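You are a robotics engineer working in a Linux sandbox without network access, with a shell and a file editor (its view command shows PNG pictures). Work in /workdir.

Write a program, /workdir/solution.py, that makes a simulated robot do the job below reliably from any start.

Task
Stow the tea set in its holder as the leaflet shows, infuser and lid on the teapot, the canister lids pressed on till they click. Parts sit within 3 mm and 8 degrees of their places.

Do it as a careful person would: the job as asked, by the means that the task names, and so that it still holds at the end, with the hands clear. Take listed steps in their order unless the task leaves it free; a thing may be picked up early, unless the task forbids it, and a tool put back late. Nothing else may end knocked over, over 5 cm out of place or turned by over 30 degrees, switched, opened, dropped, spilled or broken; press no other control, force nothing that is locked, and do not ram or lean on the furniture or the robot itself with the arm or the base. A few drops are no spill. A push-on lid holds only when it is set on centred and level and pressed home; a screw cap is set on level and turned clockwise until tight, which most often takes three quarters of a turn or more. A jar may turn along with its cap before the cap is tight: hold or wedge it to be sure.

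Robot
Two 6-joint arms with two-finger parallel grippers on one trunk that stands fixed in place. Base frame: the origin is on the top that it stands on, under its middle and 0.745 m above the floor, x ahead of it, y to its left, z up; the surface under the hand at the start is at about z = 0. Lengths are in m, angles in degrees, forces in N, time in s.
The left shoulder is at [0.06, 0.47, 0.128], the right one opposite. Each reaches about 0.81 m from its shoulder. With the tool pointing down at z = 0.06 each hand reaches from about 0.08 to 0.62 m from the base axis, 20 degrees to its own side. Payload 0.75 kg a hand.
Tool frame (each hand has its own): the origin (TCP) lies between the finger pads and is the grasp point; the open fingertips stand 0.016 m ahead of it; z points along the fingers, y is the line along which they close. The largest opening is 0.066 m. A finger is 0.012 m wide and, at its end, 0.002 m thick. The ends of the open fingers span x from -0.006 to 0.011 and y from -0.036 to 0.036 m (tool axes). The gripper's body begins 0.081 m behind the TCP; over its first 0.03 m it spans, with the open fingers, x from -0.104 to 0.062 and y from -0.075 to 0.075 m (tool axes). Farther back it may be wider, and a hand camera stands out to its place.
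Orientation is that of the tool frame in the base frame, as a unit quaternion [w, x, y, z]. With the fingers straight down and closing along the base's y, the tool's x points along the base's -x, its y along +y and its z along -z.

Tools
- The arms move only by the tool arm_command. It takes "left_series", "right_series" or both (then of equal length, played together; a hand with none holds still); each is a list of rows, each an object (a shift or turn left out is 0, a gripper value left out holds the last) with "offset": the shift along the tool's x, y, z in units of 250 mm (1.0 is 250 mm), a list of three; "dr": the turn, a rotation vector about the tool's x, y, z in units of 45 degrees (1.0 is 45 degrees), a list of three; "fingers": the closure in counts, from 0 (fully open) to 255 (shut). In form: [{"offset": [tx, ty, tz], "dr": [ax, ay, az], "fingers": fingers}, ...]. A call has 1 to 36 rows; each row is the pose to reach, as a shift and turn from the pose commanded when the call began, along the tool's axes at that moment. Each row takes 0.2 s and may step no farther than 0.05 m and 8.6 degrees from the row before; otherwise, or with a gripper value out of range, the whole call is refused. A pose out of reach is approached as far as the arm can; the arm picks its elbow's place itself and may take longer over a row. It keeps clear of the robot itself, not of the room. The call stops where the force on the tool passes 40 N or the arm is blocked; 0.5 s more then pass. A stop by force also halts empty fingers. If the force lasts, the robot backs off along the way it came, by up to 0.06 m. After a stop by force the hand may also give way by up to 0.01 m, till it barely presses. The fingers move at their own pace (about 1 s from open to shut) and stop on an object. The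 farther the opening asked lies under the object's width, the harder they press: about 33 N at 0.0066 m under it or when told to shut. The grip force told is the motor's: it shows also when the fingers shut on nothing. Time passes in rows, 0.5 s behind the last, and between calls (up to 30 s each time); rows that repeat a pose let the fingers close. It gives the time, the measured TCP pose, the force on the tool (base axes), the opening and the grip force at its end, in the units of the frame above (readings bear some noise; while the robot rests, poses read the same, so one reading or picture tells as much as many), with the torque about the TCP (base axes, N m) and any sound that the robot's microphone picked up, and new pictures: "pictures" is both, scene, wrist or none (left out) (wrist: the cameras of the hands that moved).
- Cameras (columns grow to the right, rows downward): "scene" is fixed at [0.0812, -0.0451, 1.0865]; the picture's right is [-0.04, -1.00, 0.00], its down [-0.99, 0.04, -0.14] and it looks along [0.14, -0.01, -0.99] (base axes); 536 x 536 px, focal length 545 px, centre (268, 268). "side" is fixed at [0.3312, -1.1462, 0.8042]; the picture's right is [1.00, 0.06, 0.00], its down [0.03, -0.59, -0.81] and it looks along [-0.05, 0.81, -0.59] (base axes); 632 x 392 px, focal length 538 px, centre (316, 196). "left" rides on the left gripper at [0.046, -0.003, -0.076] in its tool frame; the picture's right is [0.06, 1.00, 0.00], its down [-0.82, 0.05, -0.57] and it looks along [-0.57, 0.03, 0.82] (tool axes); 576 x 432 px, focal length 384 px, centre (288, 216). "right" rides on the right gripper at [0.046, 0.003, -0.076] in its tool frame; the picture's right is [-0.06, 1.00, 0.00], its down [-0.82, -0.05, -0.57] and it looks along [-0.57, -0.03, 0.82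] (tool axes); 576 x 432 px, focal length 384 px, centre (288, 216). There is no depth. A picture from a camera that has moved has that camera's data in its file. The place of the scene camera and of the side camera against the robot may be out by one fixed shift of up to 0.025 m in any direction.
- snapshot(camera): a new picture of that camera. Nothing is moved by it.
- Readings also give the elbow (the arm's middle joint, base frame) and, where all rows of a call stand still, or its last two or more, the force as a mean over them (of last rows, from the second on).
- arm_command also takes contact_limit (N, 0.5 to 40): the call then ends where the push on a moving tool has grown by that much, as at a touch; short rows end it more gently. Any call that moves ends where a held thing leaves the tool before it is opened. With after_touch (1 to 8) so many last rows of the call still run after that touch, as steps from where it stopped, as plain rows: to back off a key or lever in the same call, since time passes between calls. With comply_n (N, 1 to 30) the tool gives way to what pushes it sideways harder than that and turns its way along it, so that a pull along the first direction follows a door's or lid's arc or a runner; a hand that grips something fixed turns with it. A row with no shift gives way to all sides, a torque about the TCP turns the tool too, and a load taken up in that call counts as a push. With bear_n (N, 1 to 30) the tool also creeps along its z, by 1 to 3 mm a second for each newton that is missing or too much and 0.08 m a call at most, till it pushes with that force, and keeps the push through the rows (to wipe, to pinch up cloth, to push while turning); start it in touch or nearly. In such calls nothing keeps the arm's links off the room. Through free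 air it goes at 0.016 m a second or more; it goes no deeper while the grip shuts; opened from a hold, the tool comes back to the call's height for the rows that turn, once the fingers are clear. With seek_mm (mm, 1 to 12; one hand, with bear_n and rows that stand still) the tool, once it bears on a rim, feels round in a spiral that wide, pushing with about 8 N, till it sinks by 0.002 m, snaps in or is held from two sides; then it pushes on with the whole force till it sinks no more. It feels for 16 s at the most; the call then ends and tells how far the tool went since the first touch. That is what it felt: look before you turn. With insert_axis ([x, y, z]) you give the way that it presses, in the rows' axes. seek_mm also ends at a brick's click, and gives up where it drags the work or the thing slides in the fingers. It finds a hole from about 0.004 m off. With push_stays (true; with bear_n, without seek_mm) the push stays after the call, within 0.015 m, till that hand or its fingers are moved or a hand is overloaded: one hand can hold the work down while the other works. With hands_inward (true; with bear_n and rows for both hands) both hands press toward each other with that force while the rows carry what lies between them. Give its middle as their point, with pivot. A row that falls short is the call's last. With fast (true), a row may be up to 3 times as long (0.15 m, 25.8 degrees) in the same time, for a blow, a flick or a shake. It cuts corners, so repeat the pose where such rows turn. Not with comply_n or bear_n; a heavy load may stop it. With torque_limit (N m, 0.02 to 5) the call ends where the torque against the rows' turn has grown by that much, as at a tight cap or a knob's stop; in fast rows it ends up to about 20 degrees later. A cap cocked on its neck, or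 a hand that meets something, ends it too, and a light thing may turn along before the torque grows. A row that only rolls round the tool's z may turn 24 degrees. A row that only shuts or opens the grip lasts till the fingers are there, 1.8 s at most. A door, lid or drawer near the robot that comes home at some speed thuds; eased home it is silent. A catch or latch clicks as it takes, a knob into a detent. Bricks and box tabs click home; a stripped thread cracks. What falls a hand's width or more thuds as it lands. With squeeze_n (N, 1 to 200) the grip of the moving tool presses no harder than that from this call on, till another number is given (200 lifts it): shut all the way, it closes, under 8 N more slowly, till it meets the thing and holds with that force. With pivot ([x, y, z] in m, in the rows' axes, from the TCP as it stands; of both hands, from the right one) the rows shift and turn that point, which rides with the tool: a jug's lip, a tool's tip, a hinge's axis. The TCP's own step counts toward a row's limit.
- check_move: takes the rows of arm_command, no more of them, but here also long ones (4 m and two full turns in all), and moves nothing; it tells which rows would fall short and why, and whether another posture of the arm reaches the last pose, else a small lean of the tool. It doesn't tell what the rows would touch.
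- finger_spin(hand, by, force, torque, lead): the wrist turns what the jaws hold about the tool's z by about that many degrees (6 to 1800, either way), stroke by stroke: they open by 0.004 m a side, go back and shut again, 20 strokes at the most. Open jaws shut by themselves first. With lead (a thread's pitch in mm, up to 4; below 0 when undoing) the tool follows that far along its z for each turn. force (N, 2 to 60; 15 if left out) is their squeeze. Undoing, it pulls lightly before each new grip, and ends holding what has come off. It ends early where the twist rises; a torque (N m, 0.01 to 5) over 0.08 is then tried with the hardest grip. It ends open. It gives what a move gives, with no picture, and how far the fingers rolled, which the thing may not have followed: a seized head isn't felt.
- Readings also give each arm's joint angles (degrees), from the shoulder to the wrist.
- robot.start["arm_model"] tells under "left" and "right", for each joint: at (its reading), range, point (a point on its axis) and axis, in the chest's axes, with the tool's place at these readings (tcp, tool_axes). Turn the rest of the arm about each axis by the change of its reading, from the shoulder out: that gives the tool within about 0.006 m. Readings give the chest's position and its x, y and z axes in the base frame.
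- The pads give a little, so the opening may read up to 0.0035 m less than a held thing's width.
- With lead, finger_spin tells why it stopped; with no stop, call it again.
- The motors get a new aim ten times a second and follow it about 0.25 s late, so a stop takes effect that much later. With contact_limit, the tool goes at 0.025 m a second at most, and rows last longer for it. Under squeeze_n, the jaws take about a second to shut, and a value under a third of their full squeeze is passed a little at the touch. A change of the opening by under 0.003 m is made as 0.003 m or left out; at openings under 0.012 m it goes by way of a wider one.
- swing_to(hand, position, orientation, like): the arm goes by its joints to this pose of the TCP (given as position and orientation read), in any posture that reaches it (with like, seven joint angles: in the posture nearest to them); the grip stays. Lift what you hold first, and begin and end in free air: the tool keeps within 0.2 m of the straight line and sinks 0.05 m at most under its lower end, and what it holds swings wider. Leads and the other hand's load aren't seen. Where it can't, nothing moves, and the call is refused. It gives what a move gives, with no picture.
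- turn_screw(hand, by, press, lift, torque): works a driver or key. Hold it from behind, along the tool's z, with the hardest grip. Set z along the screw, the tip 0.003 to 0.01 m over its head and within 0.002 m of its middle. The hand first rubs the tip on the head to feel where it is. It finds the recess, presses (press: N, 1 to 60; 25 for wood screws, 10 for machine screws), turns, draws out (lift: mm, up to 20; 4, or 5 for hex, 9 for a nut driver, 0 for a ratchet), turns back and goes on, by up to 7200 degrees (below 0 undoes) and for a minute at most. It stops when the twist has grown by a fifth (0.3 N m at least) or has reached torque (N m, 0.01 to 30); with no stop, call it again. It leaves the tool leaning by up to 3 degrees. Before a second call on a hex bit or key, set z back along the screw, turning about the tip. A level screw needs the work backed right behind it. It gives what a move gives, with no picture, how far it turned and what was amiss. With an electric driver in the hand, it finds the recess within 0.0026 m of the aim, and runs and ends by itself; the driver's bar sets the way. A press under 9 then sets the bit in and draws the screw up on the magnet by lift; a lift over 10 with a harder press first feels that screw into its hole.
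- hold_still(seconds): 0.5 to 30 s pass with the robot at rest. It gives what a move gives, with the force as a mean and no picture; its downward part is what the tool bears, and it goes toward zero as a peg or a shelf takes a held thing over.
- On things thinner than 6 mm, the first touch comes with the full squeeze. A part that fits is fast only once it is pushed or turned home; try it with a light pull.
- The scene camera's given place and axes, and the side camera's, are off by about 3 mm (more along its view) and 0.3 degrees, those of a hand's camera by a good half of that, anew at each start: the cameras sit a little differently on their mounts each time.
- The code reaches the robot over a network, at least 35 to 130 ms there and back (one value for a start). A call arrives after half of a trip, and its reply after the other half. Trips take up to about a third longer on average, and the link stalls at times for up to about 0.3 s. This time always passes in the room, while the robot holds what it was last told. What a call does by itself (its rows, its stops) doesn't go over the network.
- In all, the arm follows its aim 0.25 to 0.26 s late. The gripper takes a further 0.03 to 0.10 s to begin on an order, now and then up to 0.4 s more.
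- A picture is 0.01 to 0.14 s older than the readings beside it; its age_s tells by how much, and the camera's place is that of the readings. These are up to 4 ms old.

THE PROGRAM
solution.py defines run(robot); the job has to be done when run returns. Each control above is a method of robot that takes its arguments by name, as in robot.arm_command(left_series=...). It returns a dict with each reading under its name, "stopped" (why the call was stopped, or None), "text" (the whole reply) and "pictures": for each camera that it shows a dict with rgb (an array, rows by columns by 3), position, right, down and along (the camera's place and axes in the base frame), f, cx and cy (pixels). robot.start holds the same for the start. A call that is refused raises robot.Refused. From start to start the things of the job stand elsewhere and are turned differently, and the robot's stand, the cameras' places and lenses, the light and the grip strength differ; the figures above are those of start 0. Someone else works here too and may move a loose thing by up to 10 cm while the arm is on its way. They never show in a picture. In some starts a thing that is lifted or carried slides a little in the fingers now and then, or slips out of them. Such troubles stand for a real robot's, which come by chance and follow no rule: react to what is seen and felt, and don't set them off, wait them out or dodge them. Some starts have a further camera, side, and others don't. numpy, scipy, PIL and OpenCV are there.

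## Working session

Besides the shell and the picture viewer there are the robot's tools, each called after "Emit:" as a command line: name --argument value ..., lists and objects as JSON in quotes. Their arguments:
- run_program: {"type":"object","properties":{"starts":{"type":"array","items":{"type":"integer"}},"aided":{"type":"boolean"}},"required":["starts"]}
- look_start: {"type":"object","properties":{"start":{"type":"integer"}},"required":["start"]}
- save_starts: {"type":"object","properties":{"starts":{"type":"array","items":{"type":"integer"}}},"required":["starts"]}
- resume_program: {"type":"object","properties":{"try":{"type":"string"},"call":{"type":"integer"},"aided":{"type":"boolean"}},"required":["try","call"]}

Start 0 reads:
time: 0.0
left_position: [0.3519, 0.0286, 0.2184]
left_orientation: [-0.003, 0.003, 1.0, 0.005]
left_force: [0.2, -0.2, -0.1]
left_wrist_torque: [0.0, -0.01, 0.02]
left_grip_width: 0.0659
left_grip_force: 0.1
left_joint angles: [56.5, 48.3, 0.0, 15.0, 0.0, 117.4, 56.2]
left_elbow: [0.205, 0.2499, 0.2829]
right_position: [0.3057, -0.2868, 0.3411]
right_orientation: [-0.006, -0.001, 1.0, -0.006]
right_force: [0.4, 0.2, 0.0]
right_wrist_torque: [0.03, 0.0, -0.02]
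right_grip_width: 0.0659
right_grip_force: 0.1
right_joint angles: [36.8, -5.5, 0.0, 74.4, -0.1, 112.2, 36.6]
right_elbow: [0.0838, -0.4521, 0.432]
chest position: [0.0001, -0.0, 0.1279]
chest axes: [[1.0, -0.0004, 0.0], [0.0004, 1.0, 0.0], [0.0, 0.0, 1.0]]
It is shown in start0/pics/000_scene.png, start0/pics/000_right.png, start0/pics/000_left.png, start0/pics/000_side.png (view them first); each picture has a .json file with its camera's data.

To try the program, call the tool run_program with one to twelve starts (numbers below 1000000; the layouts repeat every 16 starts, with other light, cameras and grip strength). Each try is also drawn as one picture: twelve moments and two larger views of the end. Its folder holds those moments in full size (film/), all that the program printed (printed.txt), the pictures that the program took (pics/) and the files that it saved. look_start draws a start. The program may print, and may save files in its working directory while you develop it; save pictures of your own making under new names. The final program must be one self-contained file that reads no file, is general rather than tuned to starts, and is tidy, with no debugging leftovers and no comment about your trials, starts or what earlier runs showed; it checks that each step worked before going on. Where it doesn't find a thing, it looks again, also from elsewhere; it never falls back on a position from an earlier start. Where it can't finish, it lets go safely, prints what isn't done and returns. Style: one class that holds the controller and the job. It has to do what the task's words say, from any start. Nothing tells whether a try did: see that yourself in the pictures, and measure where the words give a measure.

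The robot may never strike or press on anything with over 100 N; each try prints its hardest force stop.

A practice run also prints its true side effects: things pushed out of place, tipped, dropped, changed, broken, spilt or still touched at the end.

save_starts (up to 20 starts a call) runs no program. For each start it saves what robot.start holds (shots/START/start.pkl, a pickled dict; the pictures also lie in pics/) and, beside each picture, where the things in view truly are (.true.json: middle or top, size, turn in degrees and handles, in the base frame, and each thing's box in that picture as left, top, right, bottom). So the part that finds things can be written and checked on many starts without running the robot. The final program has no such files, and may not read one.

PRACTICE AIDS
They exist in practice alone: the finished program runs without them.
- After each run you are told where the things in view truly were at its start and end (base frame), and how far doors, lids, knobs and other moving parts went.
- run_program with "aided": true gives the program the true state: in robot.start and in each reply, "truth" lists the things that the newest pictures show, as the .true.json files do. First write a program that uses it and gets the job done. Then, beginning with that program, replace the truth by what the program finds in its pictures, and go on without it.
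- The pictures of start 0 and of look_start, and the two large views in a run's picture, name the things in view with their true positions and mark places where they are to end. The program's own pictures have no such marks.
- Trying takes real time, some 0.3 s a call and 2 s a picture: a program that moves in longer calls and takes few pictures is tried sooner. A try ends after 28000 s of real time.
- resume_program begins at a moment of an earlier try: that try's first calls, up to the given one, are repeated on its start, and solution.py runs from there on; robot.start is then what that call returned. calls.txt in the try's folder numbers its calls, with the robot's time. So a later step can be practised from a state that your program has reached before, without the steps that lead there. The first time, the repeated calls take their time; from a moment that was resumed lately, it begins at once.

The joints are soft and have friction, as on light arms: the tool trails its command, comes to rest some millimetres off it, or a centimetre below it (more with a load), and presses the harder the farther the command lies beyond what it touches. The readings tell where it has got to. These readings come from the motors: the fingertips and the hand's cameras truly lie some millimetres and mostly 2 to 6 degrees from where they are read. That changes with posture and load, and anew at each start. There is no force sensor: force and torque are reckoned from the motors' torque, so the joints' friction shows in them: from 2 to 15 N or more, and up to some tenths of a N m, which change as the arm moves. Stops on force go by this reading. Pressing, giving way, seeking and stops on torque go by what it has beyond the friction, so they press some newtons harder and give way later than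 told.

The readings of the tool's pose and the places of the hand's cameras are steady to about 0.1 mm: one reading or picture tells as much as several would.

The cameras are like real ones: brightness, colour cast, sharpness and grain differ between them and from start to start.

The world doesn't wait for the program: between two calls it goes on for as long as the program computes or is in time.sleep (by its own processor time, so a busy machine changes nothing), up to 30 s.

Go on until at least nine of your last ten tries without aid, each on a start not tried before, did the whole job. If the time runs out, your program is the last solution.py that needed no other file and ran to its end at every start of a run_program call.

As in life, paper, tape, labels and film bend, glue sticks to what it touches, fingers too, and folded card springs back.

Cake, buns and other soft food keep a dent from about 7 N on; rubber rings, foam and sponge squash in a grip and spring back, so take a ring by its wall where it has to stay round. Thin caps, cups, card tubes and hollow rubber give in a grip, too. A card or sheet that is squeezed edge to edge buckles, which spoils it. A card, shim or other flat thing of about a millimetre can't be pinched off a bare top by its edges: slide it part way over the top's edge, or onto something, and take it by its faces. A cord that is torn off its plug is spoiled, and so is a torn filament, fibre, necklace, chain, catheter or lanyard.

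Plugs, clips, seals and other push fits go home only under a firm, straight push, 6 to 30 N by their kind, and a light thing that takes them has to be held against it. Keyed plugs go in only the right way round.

```bash
cd /workdir; ls -laR . | head -50; for f in start0/pics/*.json; do echo $f; cat $f; echo; done; nproc; free -g; python3 -c "import cv2, scipy, numpy; print(cv2.__version__, scipy.__version__, numpy.__version__)"; pip list 2>/dev/null
```

```text
.:
total 16
drwxr-xr-x  4 agent agent 4096 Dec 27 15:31 .
drwxr-xr-x 22 root  root  4096 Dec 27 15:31 ..
drwxr-xr-x  2 agent agent 4096 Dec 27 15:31 pics
drwxr-xr-x  3 agent agent 4096 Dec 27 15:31 start0

./pics:
total 8
drwxr-xr-x 2 agent agent 4096 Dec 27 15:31 .
drwxr-xr-x 4 agent agent 4096 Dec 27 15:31 ..

./start0:
total 12
drwxr-xr-x 3 agent agent 4096 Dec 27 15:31 .
drwxr-xr-x 4 agent agent 4096 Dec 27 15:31 ..
drwxr-xr-x 2 agent agent 4096 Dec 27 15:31 pics

./start0/pics:
total 1360
drwxr-xr-x 2 agent agent   4096 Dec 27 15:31 .
drwxr-xr-x 3 agent agent   4096 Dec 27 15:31 ..
-rw-r--r-- 1 agent agent    196 Jan  1  1970 000_left.json
-rw-r--r-- 1 agent agent 294419 Jan  1  1970 000_left.png
-rw-r--r-- 1 agent agent    200 Jan  1  1970 000_right.json
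-rw-r--r-- 1 agent agent 336256 Jan  1  1970 000_right.png
-rw-r--r-- 1 agent agent    200 Jan  1  1970 000_scene.json
-rw-r--r-- 1 agent agent 349849 Jan  1  1970 000_scene.png
-rw-r--r-- 1 agent agent    198 Jan  1  1970 000_side.json
-rw-r--r-- 1 agent agent 377799 Jan  1  1970 000_side.png
start0/pics/000_left.json
{"position": [0.3067, 0.0261, 0.2944], "right": [-0.0534, 0.9985, 0.0114], "down": [0.82, 0.0373, 0.5711], "along": [0.5698, 0.0398, -0.8207], "f": 384.0, "cx": 288.0, "cy": 216.0, "age_s": 0.101}
start0/pics/000_right.json
{"position": [0.2601, -0.2829, 0.4167], "right": [0.0593, 0.9982, -0.0119], "down": [0.8236, -0.0421, 0.5656], "along": [0.564, -0.0433, -0.8246], "f": 384.0, "cx": 288.0, "cy": 216.0, "age_s": 0.085}
start0/pics/000_scene.json
{"position": [0.0812, -0.0451, 1.0865], "right": [-0.0425, -0.9991, 0.0], "down": [-0.9888, 0.0421, -0.1434], "along": [0.1433, -0.0061, -0.9897], "f": 545.1, "cx": 268.0, "cy": 268.0, "age_s": 0.077}
start0/pics/000_side.json
{"position": [0.3312, -1.1462, 0.8042], "right": [0.9983, 0.0583, 0.0], "down": [0.0344, -0.5892, -0.8073], "along": [-0.0471, 0.8059, -0.5902], "f": 538.5, "cx": 316.0, "cy": 196.0, "age_s": 0.079}
2
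               total        used        free      shared  buff/cache   available
Mem:               3           0           3           0           0           3
Swap:              0           0           0
4.12.0 1.16.1 2.3.5
```

View /workdir/start0/pics/000_scene.png

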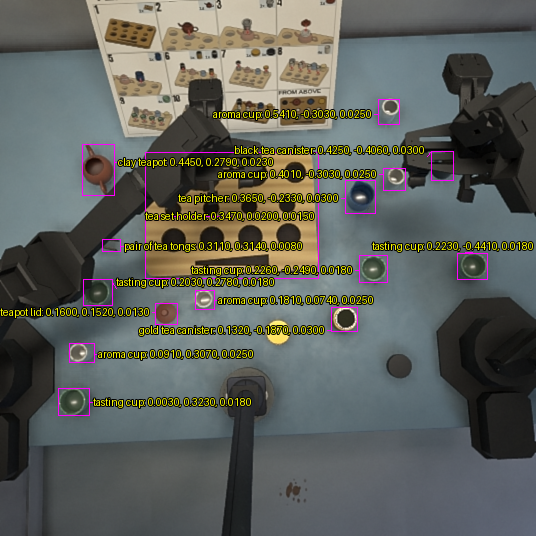

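View /workdir/start0/pics/000_right.png

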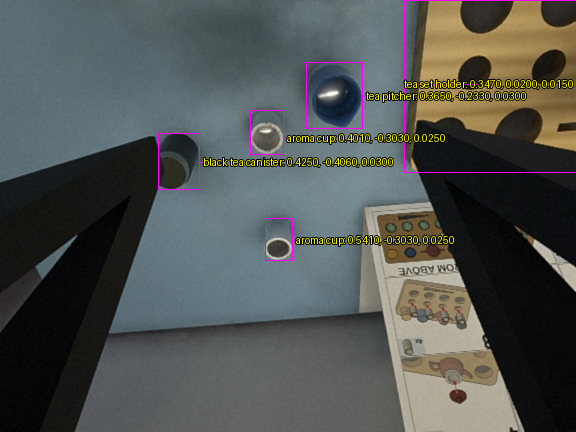

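View /workdir/start0/pics/000_left.png

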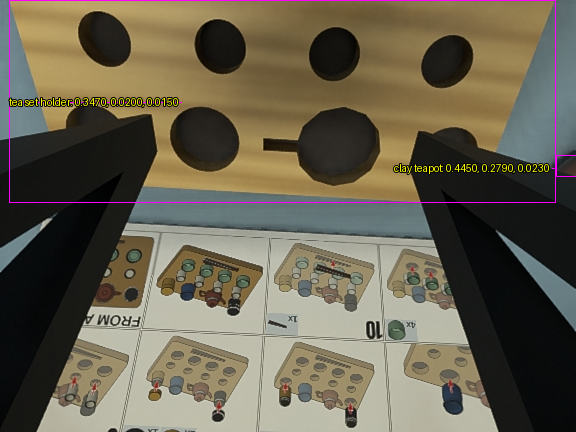

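View /workdir/start0/pics/000_side.png

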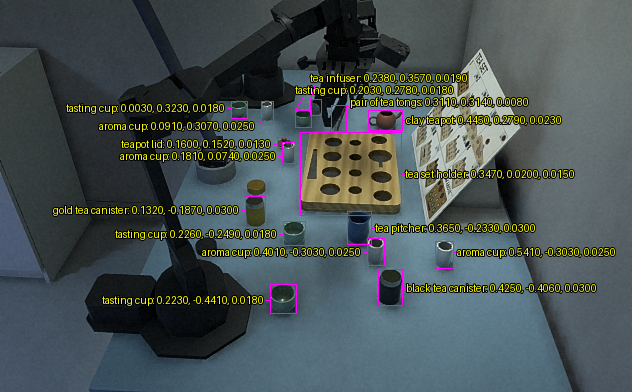

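Emit:
save_starts --starts '[0,1,2,3,4,5,6,7,8,9,10,11,12,13,14,15]'

```text
shots/0: start.pkl, pics/000_scene.true.json, pics/000_right.true.json, pics/000_left.true.json, pics/000_side.true.json
shots/1: start.pkl, pics/000_scene.true.json, pics/000_right.true.json, pics/000_left.true.json, pics/000_side.true.json
shots/2: start.pkl, pics/000_scene.true.json, pics/000_right.true.json, pics/000_left.true.json, pics/000_side.true.json
shots/3: start.pkl, pics/000_scene.true.json, pics/000_right.true.json, pics/000_left.true.json, pics/000_side.true.json
shots/4: start.pkl, pics/000_scene.true.json, pics/000_right.true.json, pics/000_left.true.json, pics/000_side.true.json
shots/5: start.pkl, pics/000_scene.true.json, pics/000_right.true.json, pics/000_left.true.json, pics/000_side.true.json
shots/6: start.pkl, pics/000_scene.true.json, pics/000_right.true.json, pics/000_left.true.json, pics/000_side.true.json
shots/7: start.pkl, pics/000_scene.true.json, pics/000_right.true.json, pics/000_left.true.json, pics/000_side.true.json
shots/8: start.pkl, pics/000_scene.true.json, pics/000_right.true.json, pics/000_left.true.json, pics/000_side.true.json
shots/9: start.pkl, pics/000_scene.true.json, pics/000_right.true.json, pics/000_left.true.json, pics/000_side.true.json
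shots/10: start.pkl, pics/000_scene.true.json, pics/000_right.true.json, pics/000_left.true.json, pics/000_side.true.json
shots/11: start.pkl, pics/000_scene.true.json, pics/000_right.true.json, pics/000_left.true.json, pics/000_side.true.json
shots/12: start.pkl, pics/000_scene.true.json, pics/000_right.true.json, pics/000_left.true.json, pics/000_side.true.json
shots/13: start.pkl, pics/000_scene.true.json, pics/000_right.true.json, pics/000_left.true.json, pics/000_side.true.json
shots/14: start.pkl, pics/000_scene.true.json, pics/000_right.true.json, pics/000_left.true.json, pics/000_side.true.json
shots/15: start.pkl, pics/000_scene.true.json, pics/000_right.true.json, pics/000_left.true.json, pics/000_side.true.json
```

```bash
cd /workdir; ls shots/0 shots/0/pics; for f in shots/0/pics/*.true.json; do echo $f; cat $f; echo; done; python3 -c "
import pickle
d=pickle.load(open('shots/0/start.pkl','rb'))
for k,v in d.items():
    if k=='pictures':
        for c,p in v.items(): print(c,{a:(b if a!='rgb' else b.shape) for a,b in p.items()})
    else: print(k,repr(v))
"
```

```text
shots/0:
pics
start.pkl

shots/0/pics:
000_left.json
000_left.png
000_left.true.json
000_right.json
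000_right.png
000_right.true.json
000_scene.json
000_scene.png
000_scene.true.json
000_side.json
000_side.png
000_side.true.json
shots/0/pics/000_left.true.json
{"time_s": 0.0, "things": [{"name": "tea set holder", "centre": [0.347, 0.02, 0.015], "size": [0.33, 0.236, 0.03], "yaw": -90.0, "tilt": 0, "foot_top_z": [0.0, 0.03], "box": [9, 0, 555, 202]}, {"name": "tasting cup", "centre": [0.003, 0.323, 0.018], "size": [0.049, 0.049, 0.036], "yaw": 171.0, "tilt": 0, "foot_top_z": [0.0, 0.036]}, {"name": "aroma cup", "centre": [0.091, 0.307, 0.025], "size": [0.033, 0.033, 0.05], "yaw": 47.0, "tilt": 0, "foot_top_z": [0.0, 0.05]}, {"name": "tasting cup", "centre": [0.203, 0.278, 0.018], "size": [0.049, 0.049, 0.036], "yaw": 6.0, "tilt": 0, "foot_top_z": [0.0, 0.036]}, {"name": "aroma cup", "centre": [0.181, 0.074, 0.025], "size": [0.033, 0.033, 0.05], "yaw": 17.0, "tilt": 0, "foot_top_z": [0.0, 0.05]}, {"name": "tasting cup", "centre": [0.226, -0.249, 0.018], "size": [0.049, 0.049, 0.036], "yaw": -35.0, "tilt": 0, "foot_top_z": [0.0, 0.036]}, {"name": "aroma cup", "centre": [0.541, -0.303, 0.025], "size": [0.033, 0.033, 0.05], "yaw": 108.0, "tilt": 0, "foot_top_z": [0.0, 0.05]}, {"name": "tasting cup", "centre": [0.223, -0.441, 0.018], "size": [0.049, 0.049, 0.036], "yaw": -53.0, "tilt": 0, "foot_top_z": [0.0, 0.036]}, {"name": "aroma cup", "centre": [0.401, -0.303, 0.025], "size": [0.033, 0.033, 0.05], "yaw": 118.0, "tilt": 0, "foot_top_z": [0.0, 0.05]}, {"name": "clay teapot", "centre": [0.445, 0.279, 0.023], "size": [0.107, 0.06, 0.045], "yaw": -162.0, "tilt": 0, "foot_top_z": [0.0, 0.045], "box": [556, 155, 576, 176]}, {"name": "tea infuser", "centre": [0.238, 0.357, 0.019], "size": [0.041, 0.041, 0.038], "yaw": 108.0, "tilt": 0, "foot_top_z": [0.0, 0.038]}, {"name": "teapot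 lid", "centre": [0.16, 0.152, 0.013], "size": [0.041, 0.041, 0.026], "yaw": -84.0, "tilt": 0, "foot_top_z": [0.0, 0.026]}, {"name": "tea pitcher", "centre": [0.365, -0.233, 0.03], "size": [0.049, 0.049, 0.06], "yaw": 17.0, "tilt": 0, "foot_top_z": [0.0, 0.06]}, {"name": "black tea canister", "centre": [0.425, -0.406, 0.03], "size": [0.043, 0.043, 0.06], "yaw": -47.0, "tilt": 0, "foot_top_z": [0.0, 0.06]}, {"name": "gold tea canister", "centre": [0.132, -0.187, 0.03], "size": [0.043, 0.043, 0.06], "yaw": -1.0, "tilt": 0, "foot_top_z": [0.0, 0.06]}, {"name": "pair of tea tongs", "centre": [0.311, 0.314, 0.008], "size": [0.14, 0.022, 0.016], "yaw": -101.0, "tilt": 0, "foot_top_z": [0.0, 0.016]}]}
shots/0/pics/000_right.true.json
{"time_s": 0.0, "things": [{"name": "tea set holder", "centre": [0.347, 0.02, 0.015], "size": [0.33, 0.236, 0.03], "yaw": -90.0, "tilt": 0, "foot_top_z": [0.0, 0.03], "box": [404, 0, 576, 172]}, {"name": "tasting cup", "centre": [0.003, 0.323, 0.018], "size": [0.049, 0.049, 0.036], "yaw": 171.0, "tilt": 0, "foot_top_z": [0.0, 0.036]}, {"name": "aroma cup", "centre": [0.091, 0.307, 0.025], "size": [0.033, 0.033, 0.05], "yaw": 47.0, "tilt": 0, "foot_top_z": [0.0, 0.05]}, {"name": "tasting cup", "centre": [0.203, 0.278, 0.018], "size": [0.049, 0.049, 0.036], "yaw": 6.0, "tilt": 0, "foot_top_z": [0.0, 0.036]}, {"name": "aroma cup", "centre": [0.181, 0.074, 0.025], "size": [0.033, 0.033, 0.05], "yaw": 17.0, "tilt": 0, "foot_top_z": [0.0, 0.05]}, {"name": "tasting cup", "centre": [0.226, -0.249, 0.018], "size": [0.049, 0.049, 0.036], "yaw": -35.0, "tilt": 0, "foot_top_z": [0.0, 0.036]}, {"name": "aroma cup", "centre": [0.541, -0.303, 0.025], "size": [0.033, 0.033, 0.05], "yaw": 108.0, "tilt": 0, "foot_top_z": [0.0, 0.05], "box": [265, 218, 292, 260]}, {"name":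 "tasting cup", "centre": [0.223, -0.441, 0.018], "size": [0.049, 0.049, 0.036], "yaw": -53.0, "tilt": 0, "foot_top_z": [0.0, 0.036]}, {"name": "aroma cup", "centre": [0.401, -0.303, 0.025], "size": [0.033, 0.033, 0.05], "yaw": 118.0, "tilt": 0, "foot_top_z": [0.0, 0.05], "box": [250, 110, 283, 154]}, {"name": "clay teapot", "centre": [0.445, 0.279, 0.023], "size": [0.107, 0.06, 0.045], "yaw": -162.0, "tilt": 0, "foot_top_z": [0.0, 0.045]}, {"name": "tea infuser", "centre": [0.238, 0.357, 0.019], "size": [0.041, 0.041, 0.038], "yaw": 108.0, "tilt": 0, "foot_top_z": [0.0, 0.038]}, {"name": "teapot lid", "centre": [0.16, 0.152, 0.013], "size": [0.041, 0.041, 0.026], "yaw": -84.0, "tilt": 0, "foot_top_z": [0.0, 0.026]}, {"name": "tea pitcher", "centre": [0.365, -0.233, 0.03], "size": [0.049, 0.049, 0.06], "yaw": 17.0, "tilt": 0, "foot_top_z": [0.0, 0.06], "box": [306, 62, 362, 128]}, {"name": "black tea canister", "centre": [0.425, -0.406, 0.03], "size": [0.043, 0.043, 0.06], "yaw": -47.0, "tilt": 0, "foot_top_z": [0.0, 0.06], "box": [158, 133, 199, 189]}, {"name": "gold tea canister", "centre": [0.132, -0.187, 0.03], "size": [0.043, 0.043, 0.06], "yaw": -1.0, "tilt": 0, "foot_top_z": [0.0, 0.06]}, {"name": "pair of tea tongs", "centre": [0.311, 0.314, 0.008], "size": [0.14, 0.022, 0.016], "yaw": -101.0, "tilt": 0, "foot_top_z": [0.0, 0.016]}]}
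shots/0/pics/000_scene.true.json
{"time_s": 0.0, "things": [{"name": "tea set holder", "centre": [0.347, 0.02, 0.015], "size": [0.33, 0.236, 0.03], "yaw": -90.0, "tilt": 0, "foot_top_z": [0.0, 0.03], "box": [145, 152, 318, 278]}, {"name": "tasting cup", "centre": [0.003, 0.323, 0.018], "size": [0.049, 0.049, 0.036], "yaw": 171.0, "tilt": 0, "foot_top_z": [0.0, 0.036], "box": [58, 388, 89, 415]}, {"name": "aroma cup", "centre": [0.091, 0.307, 0.025], "size": [0.033, 0.033, 0.05], "yaw": 47.0, "tilt": 0, "foot_top_z": [0.0, 0.05], "box": [69, 343, 94, 362]}, {"name": "tasting cup", "centre": [0.203, 0.278, 0.018], "size": [0.049, 0.049, 0.036], "yaw": 6.0, "tilt": 0, "foot_top_z": [0.0, 0.036], "box": [83, 279, 112, 305]}, {"name": "aroma cup", "centre": [0.181, 0.074, 0.025], "size": [0.033, 0.033, 0.05], "yaw": 17.0, "tilt": 0, "foot_top_z": [0.0, 0.05], "box": [195, 290, 214, 309]}, {"name": "tasting cup", "centre": [0.226, -0.249, 0.018], "size": [0.049, 0.049, 0.036], "yaw": -35.0, "tilt": 0, "foot_top_z": [0.0, 0.036], "box": [359, 255, 387, 282]}, {"name": "aroma cup", "centre": [0.541, -0.303, 0.025], "size": [0.033, 0.033, 0.05], "yaw": 108.0, "tilt": 0, "foot_top_z": [0.0, 0.05], "box": [378, 99, 399, 124]}, {"name": "tasting cup", "centre": [0.223, -0.441, 0.018], "size": [0.049, 0.049, 0.036], "yaw": -53.0, "tilt": 0, "foot_top_z": [0.0, 0.036], "box": [457, 253, 487, 279]}, {"name": "aroma cup", "centre": [0.401, -0.303, 0.025], "size": [0.033, 0.033, 0.05], "yaw": 118.0, "tilt": 0, "foot_top_z": [0.0, 0.05], "box": [383, 168, 405, 190]}, {"name": "clay teapot", "centre": [0.445, 0.279, 0.023], "size": [0.107, 0.06, 0.045], "yaw": -162.0, "tilt": 0, "foot_top_z": [0.0, 0.045], "box": [82, 144, 114, 195]}, {"name": "tea infuser", "centre": [0.238, 0.357, 0.019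], "size": [0.041, 0.041, 0.038], "yaw": 108.0, "tilt": 0, "foot_top_z": [0.0, 0.038]}, {"name": "teapot lid", "centre": [0.16, 0.152, 0.013], "size": [0.041, 0.041, 0.026], "yaw": -84.0, "tilt": 0, "foot_top_z": [0.0, 0.026], "box": [155, 303, 177, 324]}, {"name": "tea pitcher", "centre": [0.365, -0.233, 0.03], "size": [0.049, 0.049, 0.06], "yaw": 17.0, "tilt": 0, "foot_top_z": [0.0, 0.06], "box": [345, 180, 375, 213]}, {"name": "black tea canister", "centre": [0.425, -0.406, 0.03], "size": [0.043, 0.043, 0.06], "yaw": -47.0, "tilt": 0, "foot_top_z": [0.0, 0.06], "box": [431, 151, 453, 180]}, {"name": "gold tea canister", "centre": [0.132, -0.187, 0.03], "size": [0.043, 0.043, 0.06], "yaw": -1.0, "tilt": 0, "foot_top_z": [0.0, 0.06], "box": [331, 307, 357, 331]}, {"name": "pair of tea tongs", "centre": [0.311, 0.314, 0.008], "size": [0.14, 0.022, 0.016], "yaw": -101.0, "tilt": 0, "foot_top_z": [0.0, 0.016], "box": [102, 239, 120, 251]}]}
shots/0/pics/000_side.true.json
{"time_s": 0.0, "things": [{"name": "tea set holder", "centre": [0.347, 0.02, 0.015], "size": [0.33, 0.236, 0.03], "yaw": -90.0, "tilt": 0, "foot_top_z": [0.0, 0.03], "box": [300, 132, 401, 215]}, {"name": "tasting cup", "centre": [0.003, 0.323, 0.018], "size": [0.049, 0.049, 0.036], "yaw": 171.0, "tilt": 0, "foot_top_z": [0.0, 0.036], "box": [231, 101, 247, 118]}, {"name": "aroma cup", "centre": [0.091, 0.307, 0.025], "size": [0.033, 0.033, 0.05], "yaw": 47.0, "tilt": 0, "foot_top_z": [0.0, 0.05], "box": [261, 101, 273, 121]}, {"name": "tasting cup", "centre": [0.203, 0.278, 0.018], "size": [0.049, 0.049, 0.036], "yaw": 6.0, "tilt": 0, "foot_top_z": [0.0, 0.036], "box": [295, 110, 311, 127]}, {"name": "aroma cup", "centre": [0.181, 0.074, 0.025], "size": [0.033, 0.033, 0.05], "yaw": 17.0, "tilt": 0, "foot_top_z":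 [0.0, 0.05], "box": [282, 142, 295, 163]}, {"name": "tasting cup", "centre": [0.226, -0.249, 0.018], "size": [0.049, 0.049, 0.036], "yaw": -35.0, "tilt": 0, "foot_top_z": [0.0, 0.036], "box": [283, 221, 305, 245]}, {"name": "aroma cup", "centre": [0.541, -0.303, 0.025], "size": [0.033, 0.033, 0.05], "yaw": 108.0, "tilt": 0, "foot_top_z": [0.0, 0.05], "box": [435, 241, 453, 268]}, {"name": "tasting cup", "centre": [0.223, -0.441, 0.018], "size": [0.049, 0.049, 0.036], "yaw": -53.0, "tilt": 0, "foot_top_z": [0.0, 0.036], "box": [270, 284, 296, 313]}, {"name": "aroma cup", "centre": [0.401, -0.303, 0.025], "size": [0.033, 0.033, 0.05], "yaw": 118.0, "tilt": 0, "foot_top_z": [0.0, 0.05], "box": [367, 238, 384, 265]}, {"name": "clay teapot", "centre": [0.445, 0.279, 0.023], "size": [0.107, 0.06, 0.045], "yaw": -162.0, "tilt": 0, "foot_top_z": [0.0, 0.045], "box": [368, 110, 402, 130]}, {"name": "tea infuser", "centre": [0.238, 0.357, 0.019], "size": [0.041, 0.041, 0.038], "yaw": 108.0, "tilt": 0, "foot_top_z": [0.0, 0.038], "box": [310, 99, 321, 115]}, {"name": "teapot lid", "centre": [0.16, 0.152, 0.013], "size": [0.041, 0.041, 0.026], "yaw": -84.0, "tilt": 0, "foot_top_z": [0.0, 0.026], "box": [277, 137, 291, 147]}, {"name": "tea pitcher", "centre": [0.365, -0.233, 0.03], "size": [0.049, 0.049, 0.06], "yaw": 17.0, "tilt": 0, "foot_top_z": [0.0, 0.06], "box": [347, 211, 371, 244]}, {"name": "black tea canister", "centre": [0.425, -0.406, 0.03], "size": [0.043, 0.043, 0.06], "yaw": -47.0, "tilt": 0, "foot_top_z": [0.0, 0.06], "box": [378, 269, 402, 305]}, {"name": "gold tea canister", "centre": [0.132, -0.187, 0.03], "size": [0.043, 0.043, 0.06], "yaw": -1.0, "tilt": 0, "foot_top_z": [0.0, 0.06], "box": [245, 196, 265, 227]}, {"name": "pair of tea tongs", "centre": [0.311, 0.314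, 0.008], "size": [0.14, 0.022, 0.016], "yaw": -101.0, "tilt": 0, "foot_top_z": [0.0, 0.016], "box": [331, 105, 346, 131]}]}
stopped None
text 'time: 0.0\nleft_position: [0.3519, 0.0286, 0.2184]\nleft_orientation: [-0.003, 0.003, 1.0, 0.005]\nleft_force: [0.2, -0.2, -0.1]\nleft_wrist_torque: [0.0, -0.01, 0.02]\nleft_grip_width: 0.0659\nleft_grip_force: 0.1\nleft_joint angles: [56.5, 48.3, 0.0, 15.0, 0.0, 117.4, 56.2]\nleft_elbow: [0.205, 0.2499, 0.2829]\nright_position: [0.3057, -0.2868, 0.3411]\nright_orientation: [-0.006, -0.001, 1.0, -0.006]\nright_force: [0.4, 0.2, 0.0]\nright_wrist_torque: [0.03, 0.0, -0.02]\nright_grip_width: 0.0659\nright_grip_force: 0.1\nright_joint angles: [36.8, -5.5, 0.0, 74.4, -0.1, 112.2, 36.6]\nright_elbow: [0.0838, -0.4521, 0.432]\nchest position: [0.0001, -0.0, 0.1279]\nchest axes: [[1.0, -0.0004, 0.0], [0.0004, 1.0, 0.0], [0.0, 0.0, 1.0]]'
time 0.0
left_position [0.3519, 0.0286, 0.2184]
left_orientation [-0.003, 0.003, 1.0, 0.005]
left_force [0.2, -0.2, -0.1]
left_wrist_torque [0.0, -0.01, 0.02]
left_grip_width 0.0659
left_grip_force 0.1
left_joint angles [56.5, 48.3, 0.0, 15.0, 0.0, 117.4, 56.2]
left_elbow [0.205, 0.2499, 0.2829]
right_position [0.3057, -0.2868, 0.3411]
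right_orientation [-0.006, -0.001, 1.0, -0.006]
right_force [0.4, 0.2, 0.0]
right_wrist_torque [0.03, 0.0, -0.02]
right_grip_width 0.0659
right_grip_force 0.1
right_joint angles [36.8, -5.5, 0.0, 74.4, -0.1, 112.2, 36.6]
right_elbow [0.0838, -0.4521, 0.432]
chest position [0.0001, -0.0, 0.1279]
chest axes [[1.0, -0.0004, 0.0], [0.0004, 1.0, 0.0], [0.0, 0.0, 1.0]]
scene {'position': array([ 0.0812, -0.0451,  1.0865]), 'right': array([-0.0425, -0.9991,  0.    ]), 'down': array([-0.9888,  0.0421, -0.1434]), 'along': array([ 0.1433, -0.0061, -0.9897]), 'f': 545.1, 'cx': 268.0, 'cy': 268.0, 'age_s': 0.077, 'rgb': (536, 536, 3)}
right {'position': array([ 0.2601, -0.2829,  0.4167]), 'right': array([ 0.0593,  0.9982, -0.0119]), 'down': array([ 0.8236, -0.0421,  0.5656]), 'along': array([ 0.564 , -0.0433, -0.8246]), 'f': 384.0, 'cx': 288.0, 'cy': 216.0, 'age_s': 0.085, 'rgb': (432, 576, 3)}
left {'position': array([0.3067, 0.0261, 0.2944]), 'right': array([-0.0534,  0.9985,  0.0114]), 'down': array([0.82  , 0.0373, 0.5711]), 'along': array([ 0.5698,  0.0398, -0.8207]), 'f': 384.0, 'cx': 288.0, 'cy': 216.0, 'age_s': 0.101, 'rgb': (432, 576, 3)}
side {'position': array([ 0.3312, -1.1462,  0.8042]), 'right': array([0.9983, 0.0583, 0.    ]), 'down': array([ 0.0344, -0.5892, -0.8073]), 'along': array([-0.0471,  0.8059, -0.5902]), 'f': 538.5, 'cx': 316.0, 'cy': 196.0, 'age_s': 0.079, 'rgb': (392, 632, 3)}
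arm_model {'left': {'at': [56.52, 48.27, 0.0, 15.0, 0.0, 117.44, 56.16], 'range': [[-175.0, 175.0], [-104.0, 70.0], [0.0, 0.0], [2.0, 178.0], [-175.0, 175.0], [-105.0, 126.0], [-175.0, 175.0]], 'point': [[0.06, 0.47, -0.048], [0.06, 0.47, 0.0], [0.06, 0.47, 0.0], [0.2054, 0.2502, 0.1553], [0.3039, 0.1012, 0.2453], [0.3531, 0.0267, 0.2902], [0.3524, 0.0278, 0.1855]], 'axis': [[0.0, 0.0, -1.0], [0.8341, 0.5516, 0.0], [0.0, 0.0, 0.0], [0.8341, 0.5516, 0.0], [-0.4926, 0.745, -0.4498], [0.8341, 0.5516, 0.0], [0.0068, -0.0102, 0.9999]], 'slides': [False, False, False, False, False, False, False], 'tcp': [0.3519, 0.0287, 0.0905], 'tool_axes': [[-1.0, 0.0056, 0.0061], [0.0057, 0.9999, 0.0102], [-0.006, 0.0102, -0.9999]]}, 'right': {'at': [36.8, -5.54, 0.0, 74.38, -0.1, 112.2, 36.63], 'range': [[-175.0, 175.0], [-104.0, 70.0], [0.0, 0.0], [2.0, 178.0], [-175.0, 175.0], [-105.0, 126.0], [-175.0, 175.0]], 'point': [[0.06, -0.47, -0.048], [0.06, -0.47, 0.0], [0.06, -0.47, 0.0], [0.0843, -0.4518, 0.3044], [0.2336, -0.3401, 0.3766], [0.3083, -0.2842, 0.4127], [0.3069, -0.2855, 0.3079]], 'axis': [[0.0, 0.0, 1.0], [-0.599, 0.8007, 0.0], [0.0, 0.0, 0.0], [-0.599, 0.8007, 0.0], [0.7467, 0.5587, 0.361], [-0.5986, 0.8011, -0.0016], [-0.0135, -0.0121, -0.9998]], 'slides': [False, False, False, False, False, False, False], 'tcp': [0.3057, -0.2867, 0.213], 'tool_axes': [[-0.9999, -0.0015, 0.0128], [-0.0016, 0.9999, -0.0121], [-0.0127, -0.0121, -0.9998]]}}
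```

```bash
cd /workdir; mkdir -p v; cat > mont.py <<'EOF'
import pickle, numpy as np, cv2, json
from PIL import Image
def load(s): return pickle.load(open(f'shots/{s}/start.pkl','rb'))
if __name__=='__main__':
  for k in range(4):
    ims=[]
    for s in range(4*k,4*k+4):
        im=load(s)['scene']['rgb'] if 'scene' in load(s) else load(s)['pictures']['scene']['rgb']
        im=cv2.resize(im,None,fx=1.6,fy=1.6,interpolation=cv2.INTER_CUBIC)
        cv2.putText(im,str(s),(10,30),0,1,(255,255,0),2)
        ims.append(im)
    Image.fromarray(np.vstack([np.hstack(ims[:2]),np.hstack(ims[2:])])).save(f'v/m{k}.png')
EOF
python3 mont.py; python3 -c "
import pickle
d=pickle.load(open('shots/0/start.pkl','rb')); print(d.keys())"
```

```text
dict_keys(['stopped', 'text', 'time', 'left_position', 'left_orientation', 'left_force', 'left_wrist_torque', 'left_grip_width', 'left_grip_force', 'left_joint angles', 'left_elbow', 'right_position', 'right_orientation', 'right_force', 'right_wrist_torque', 'right_grip_width', 'right_grip_force', 'right_joint angles', 'right_elbow', 'chest position', 'chest axes', 'pictures', 'arm_model'])
```

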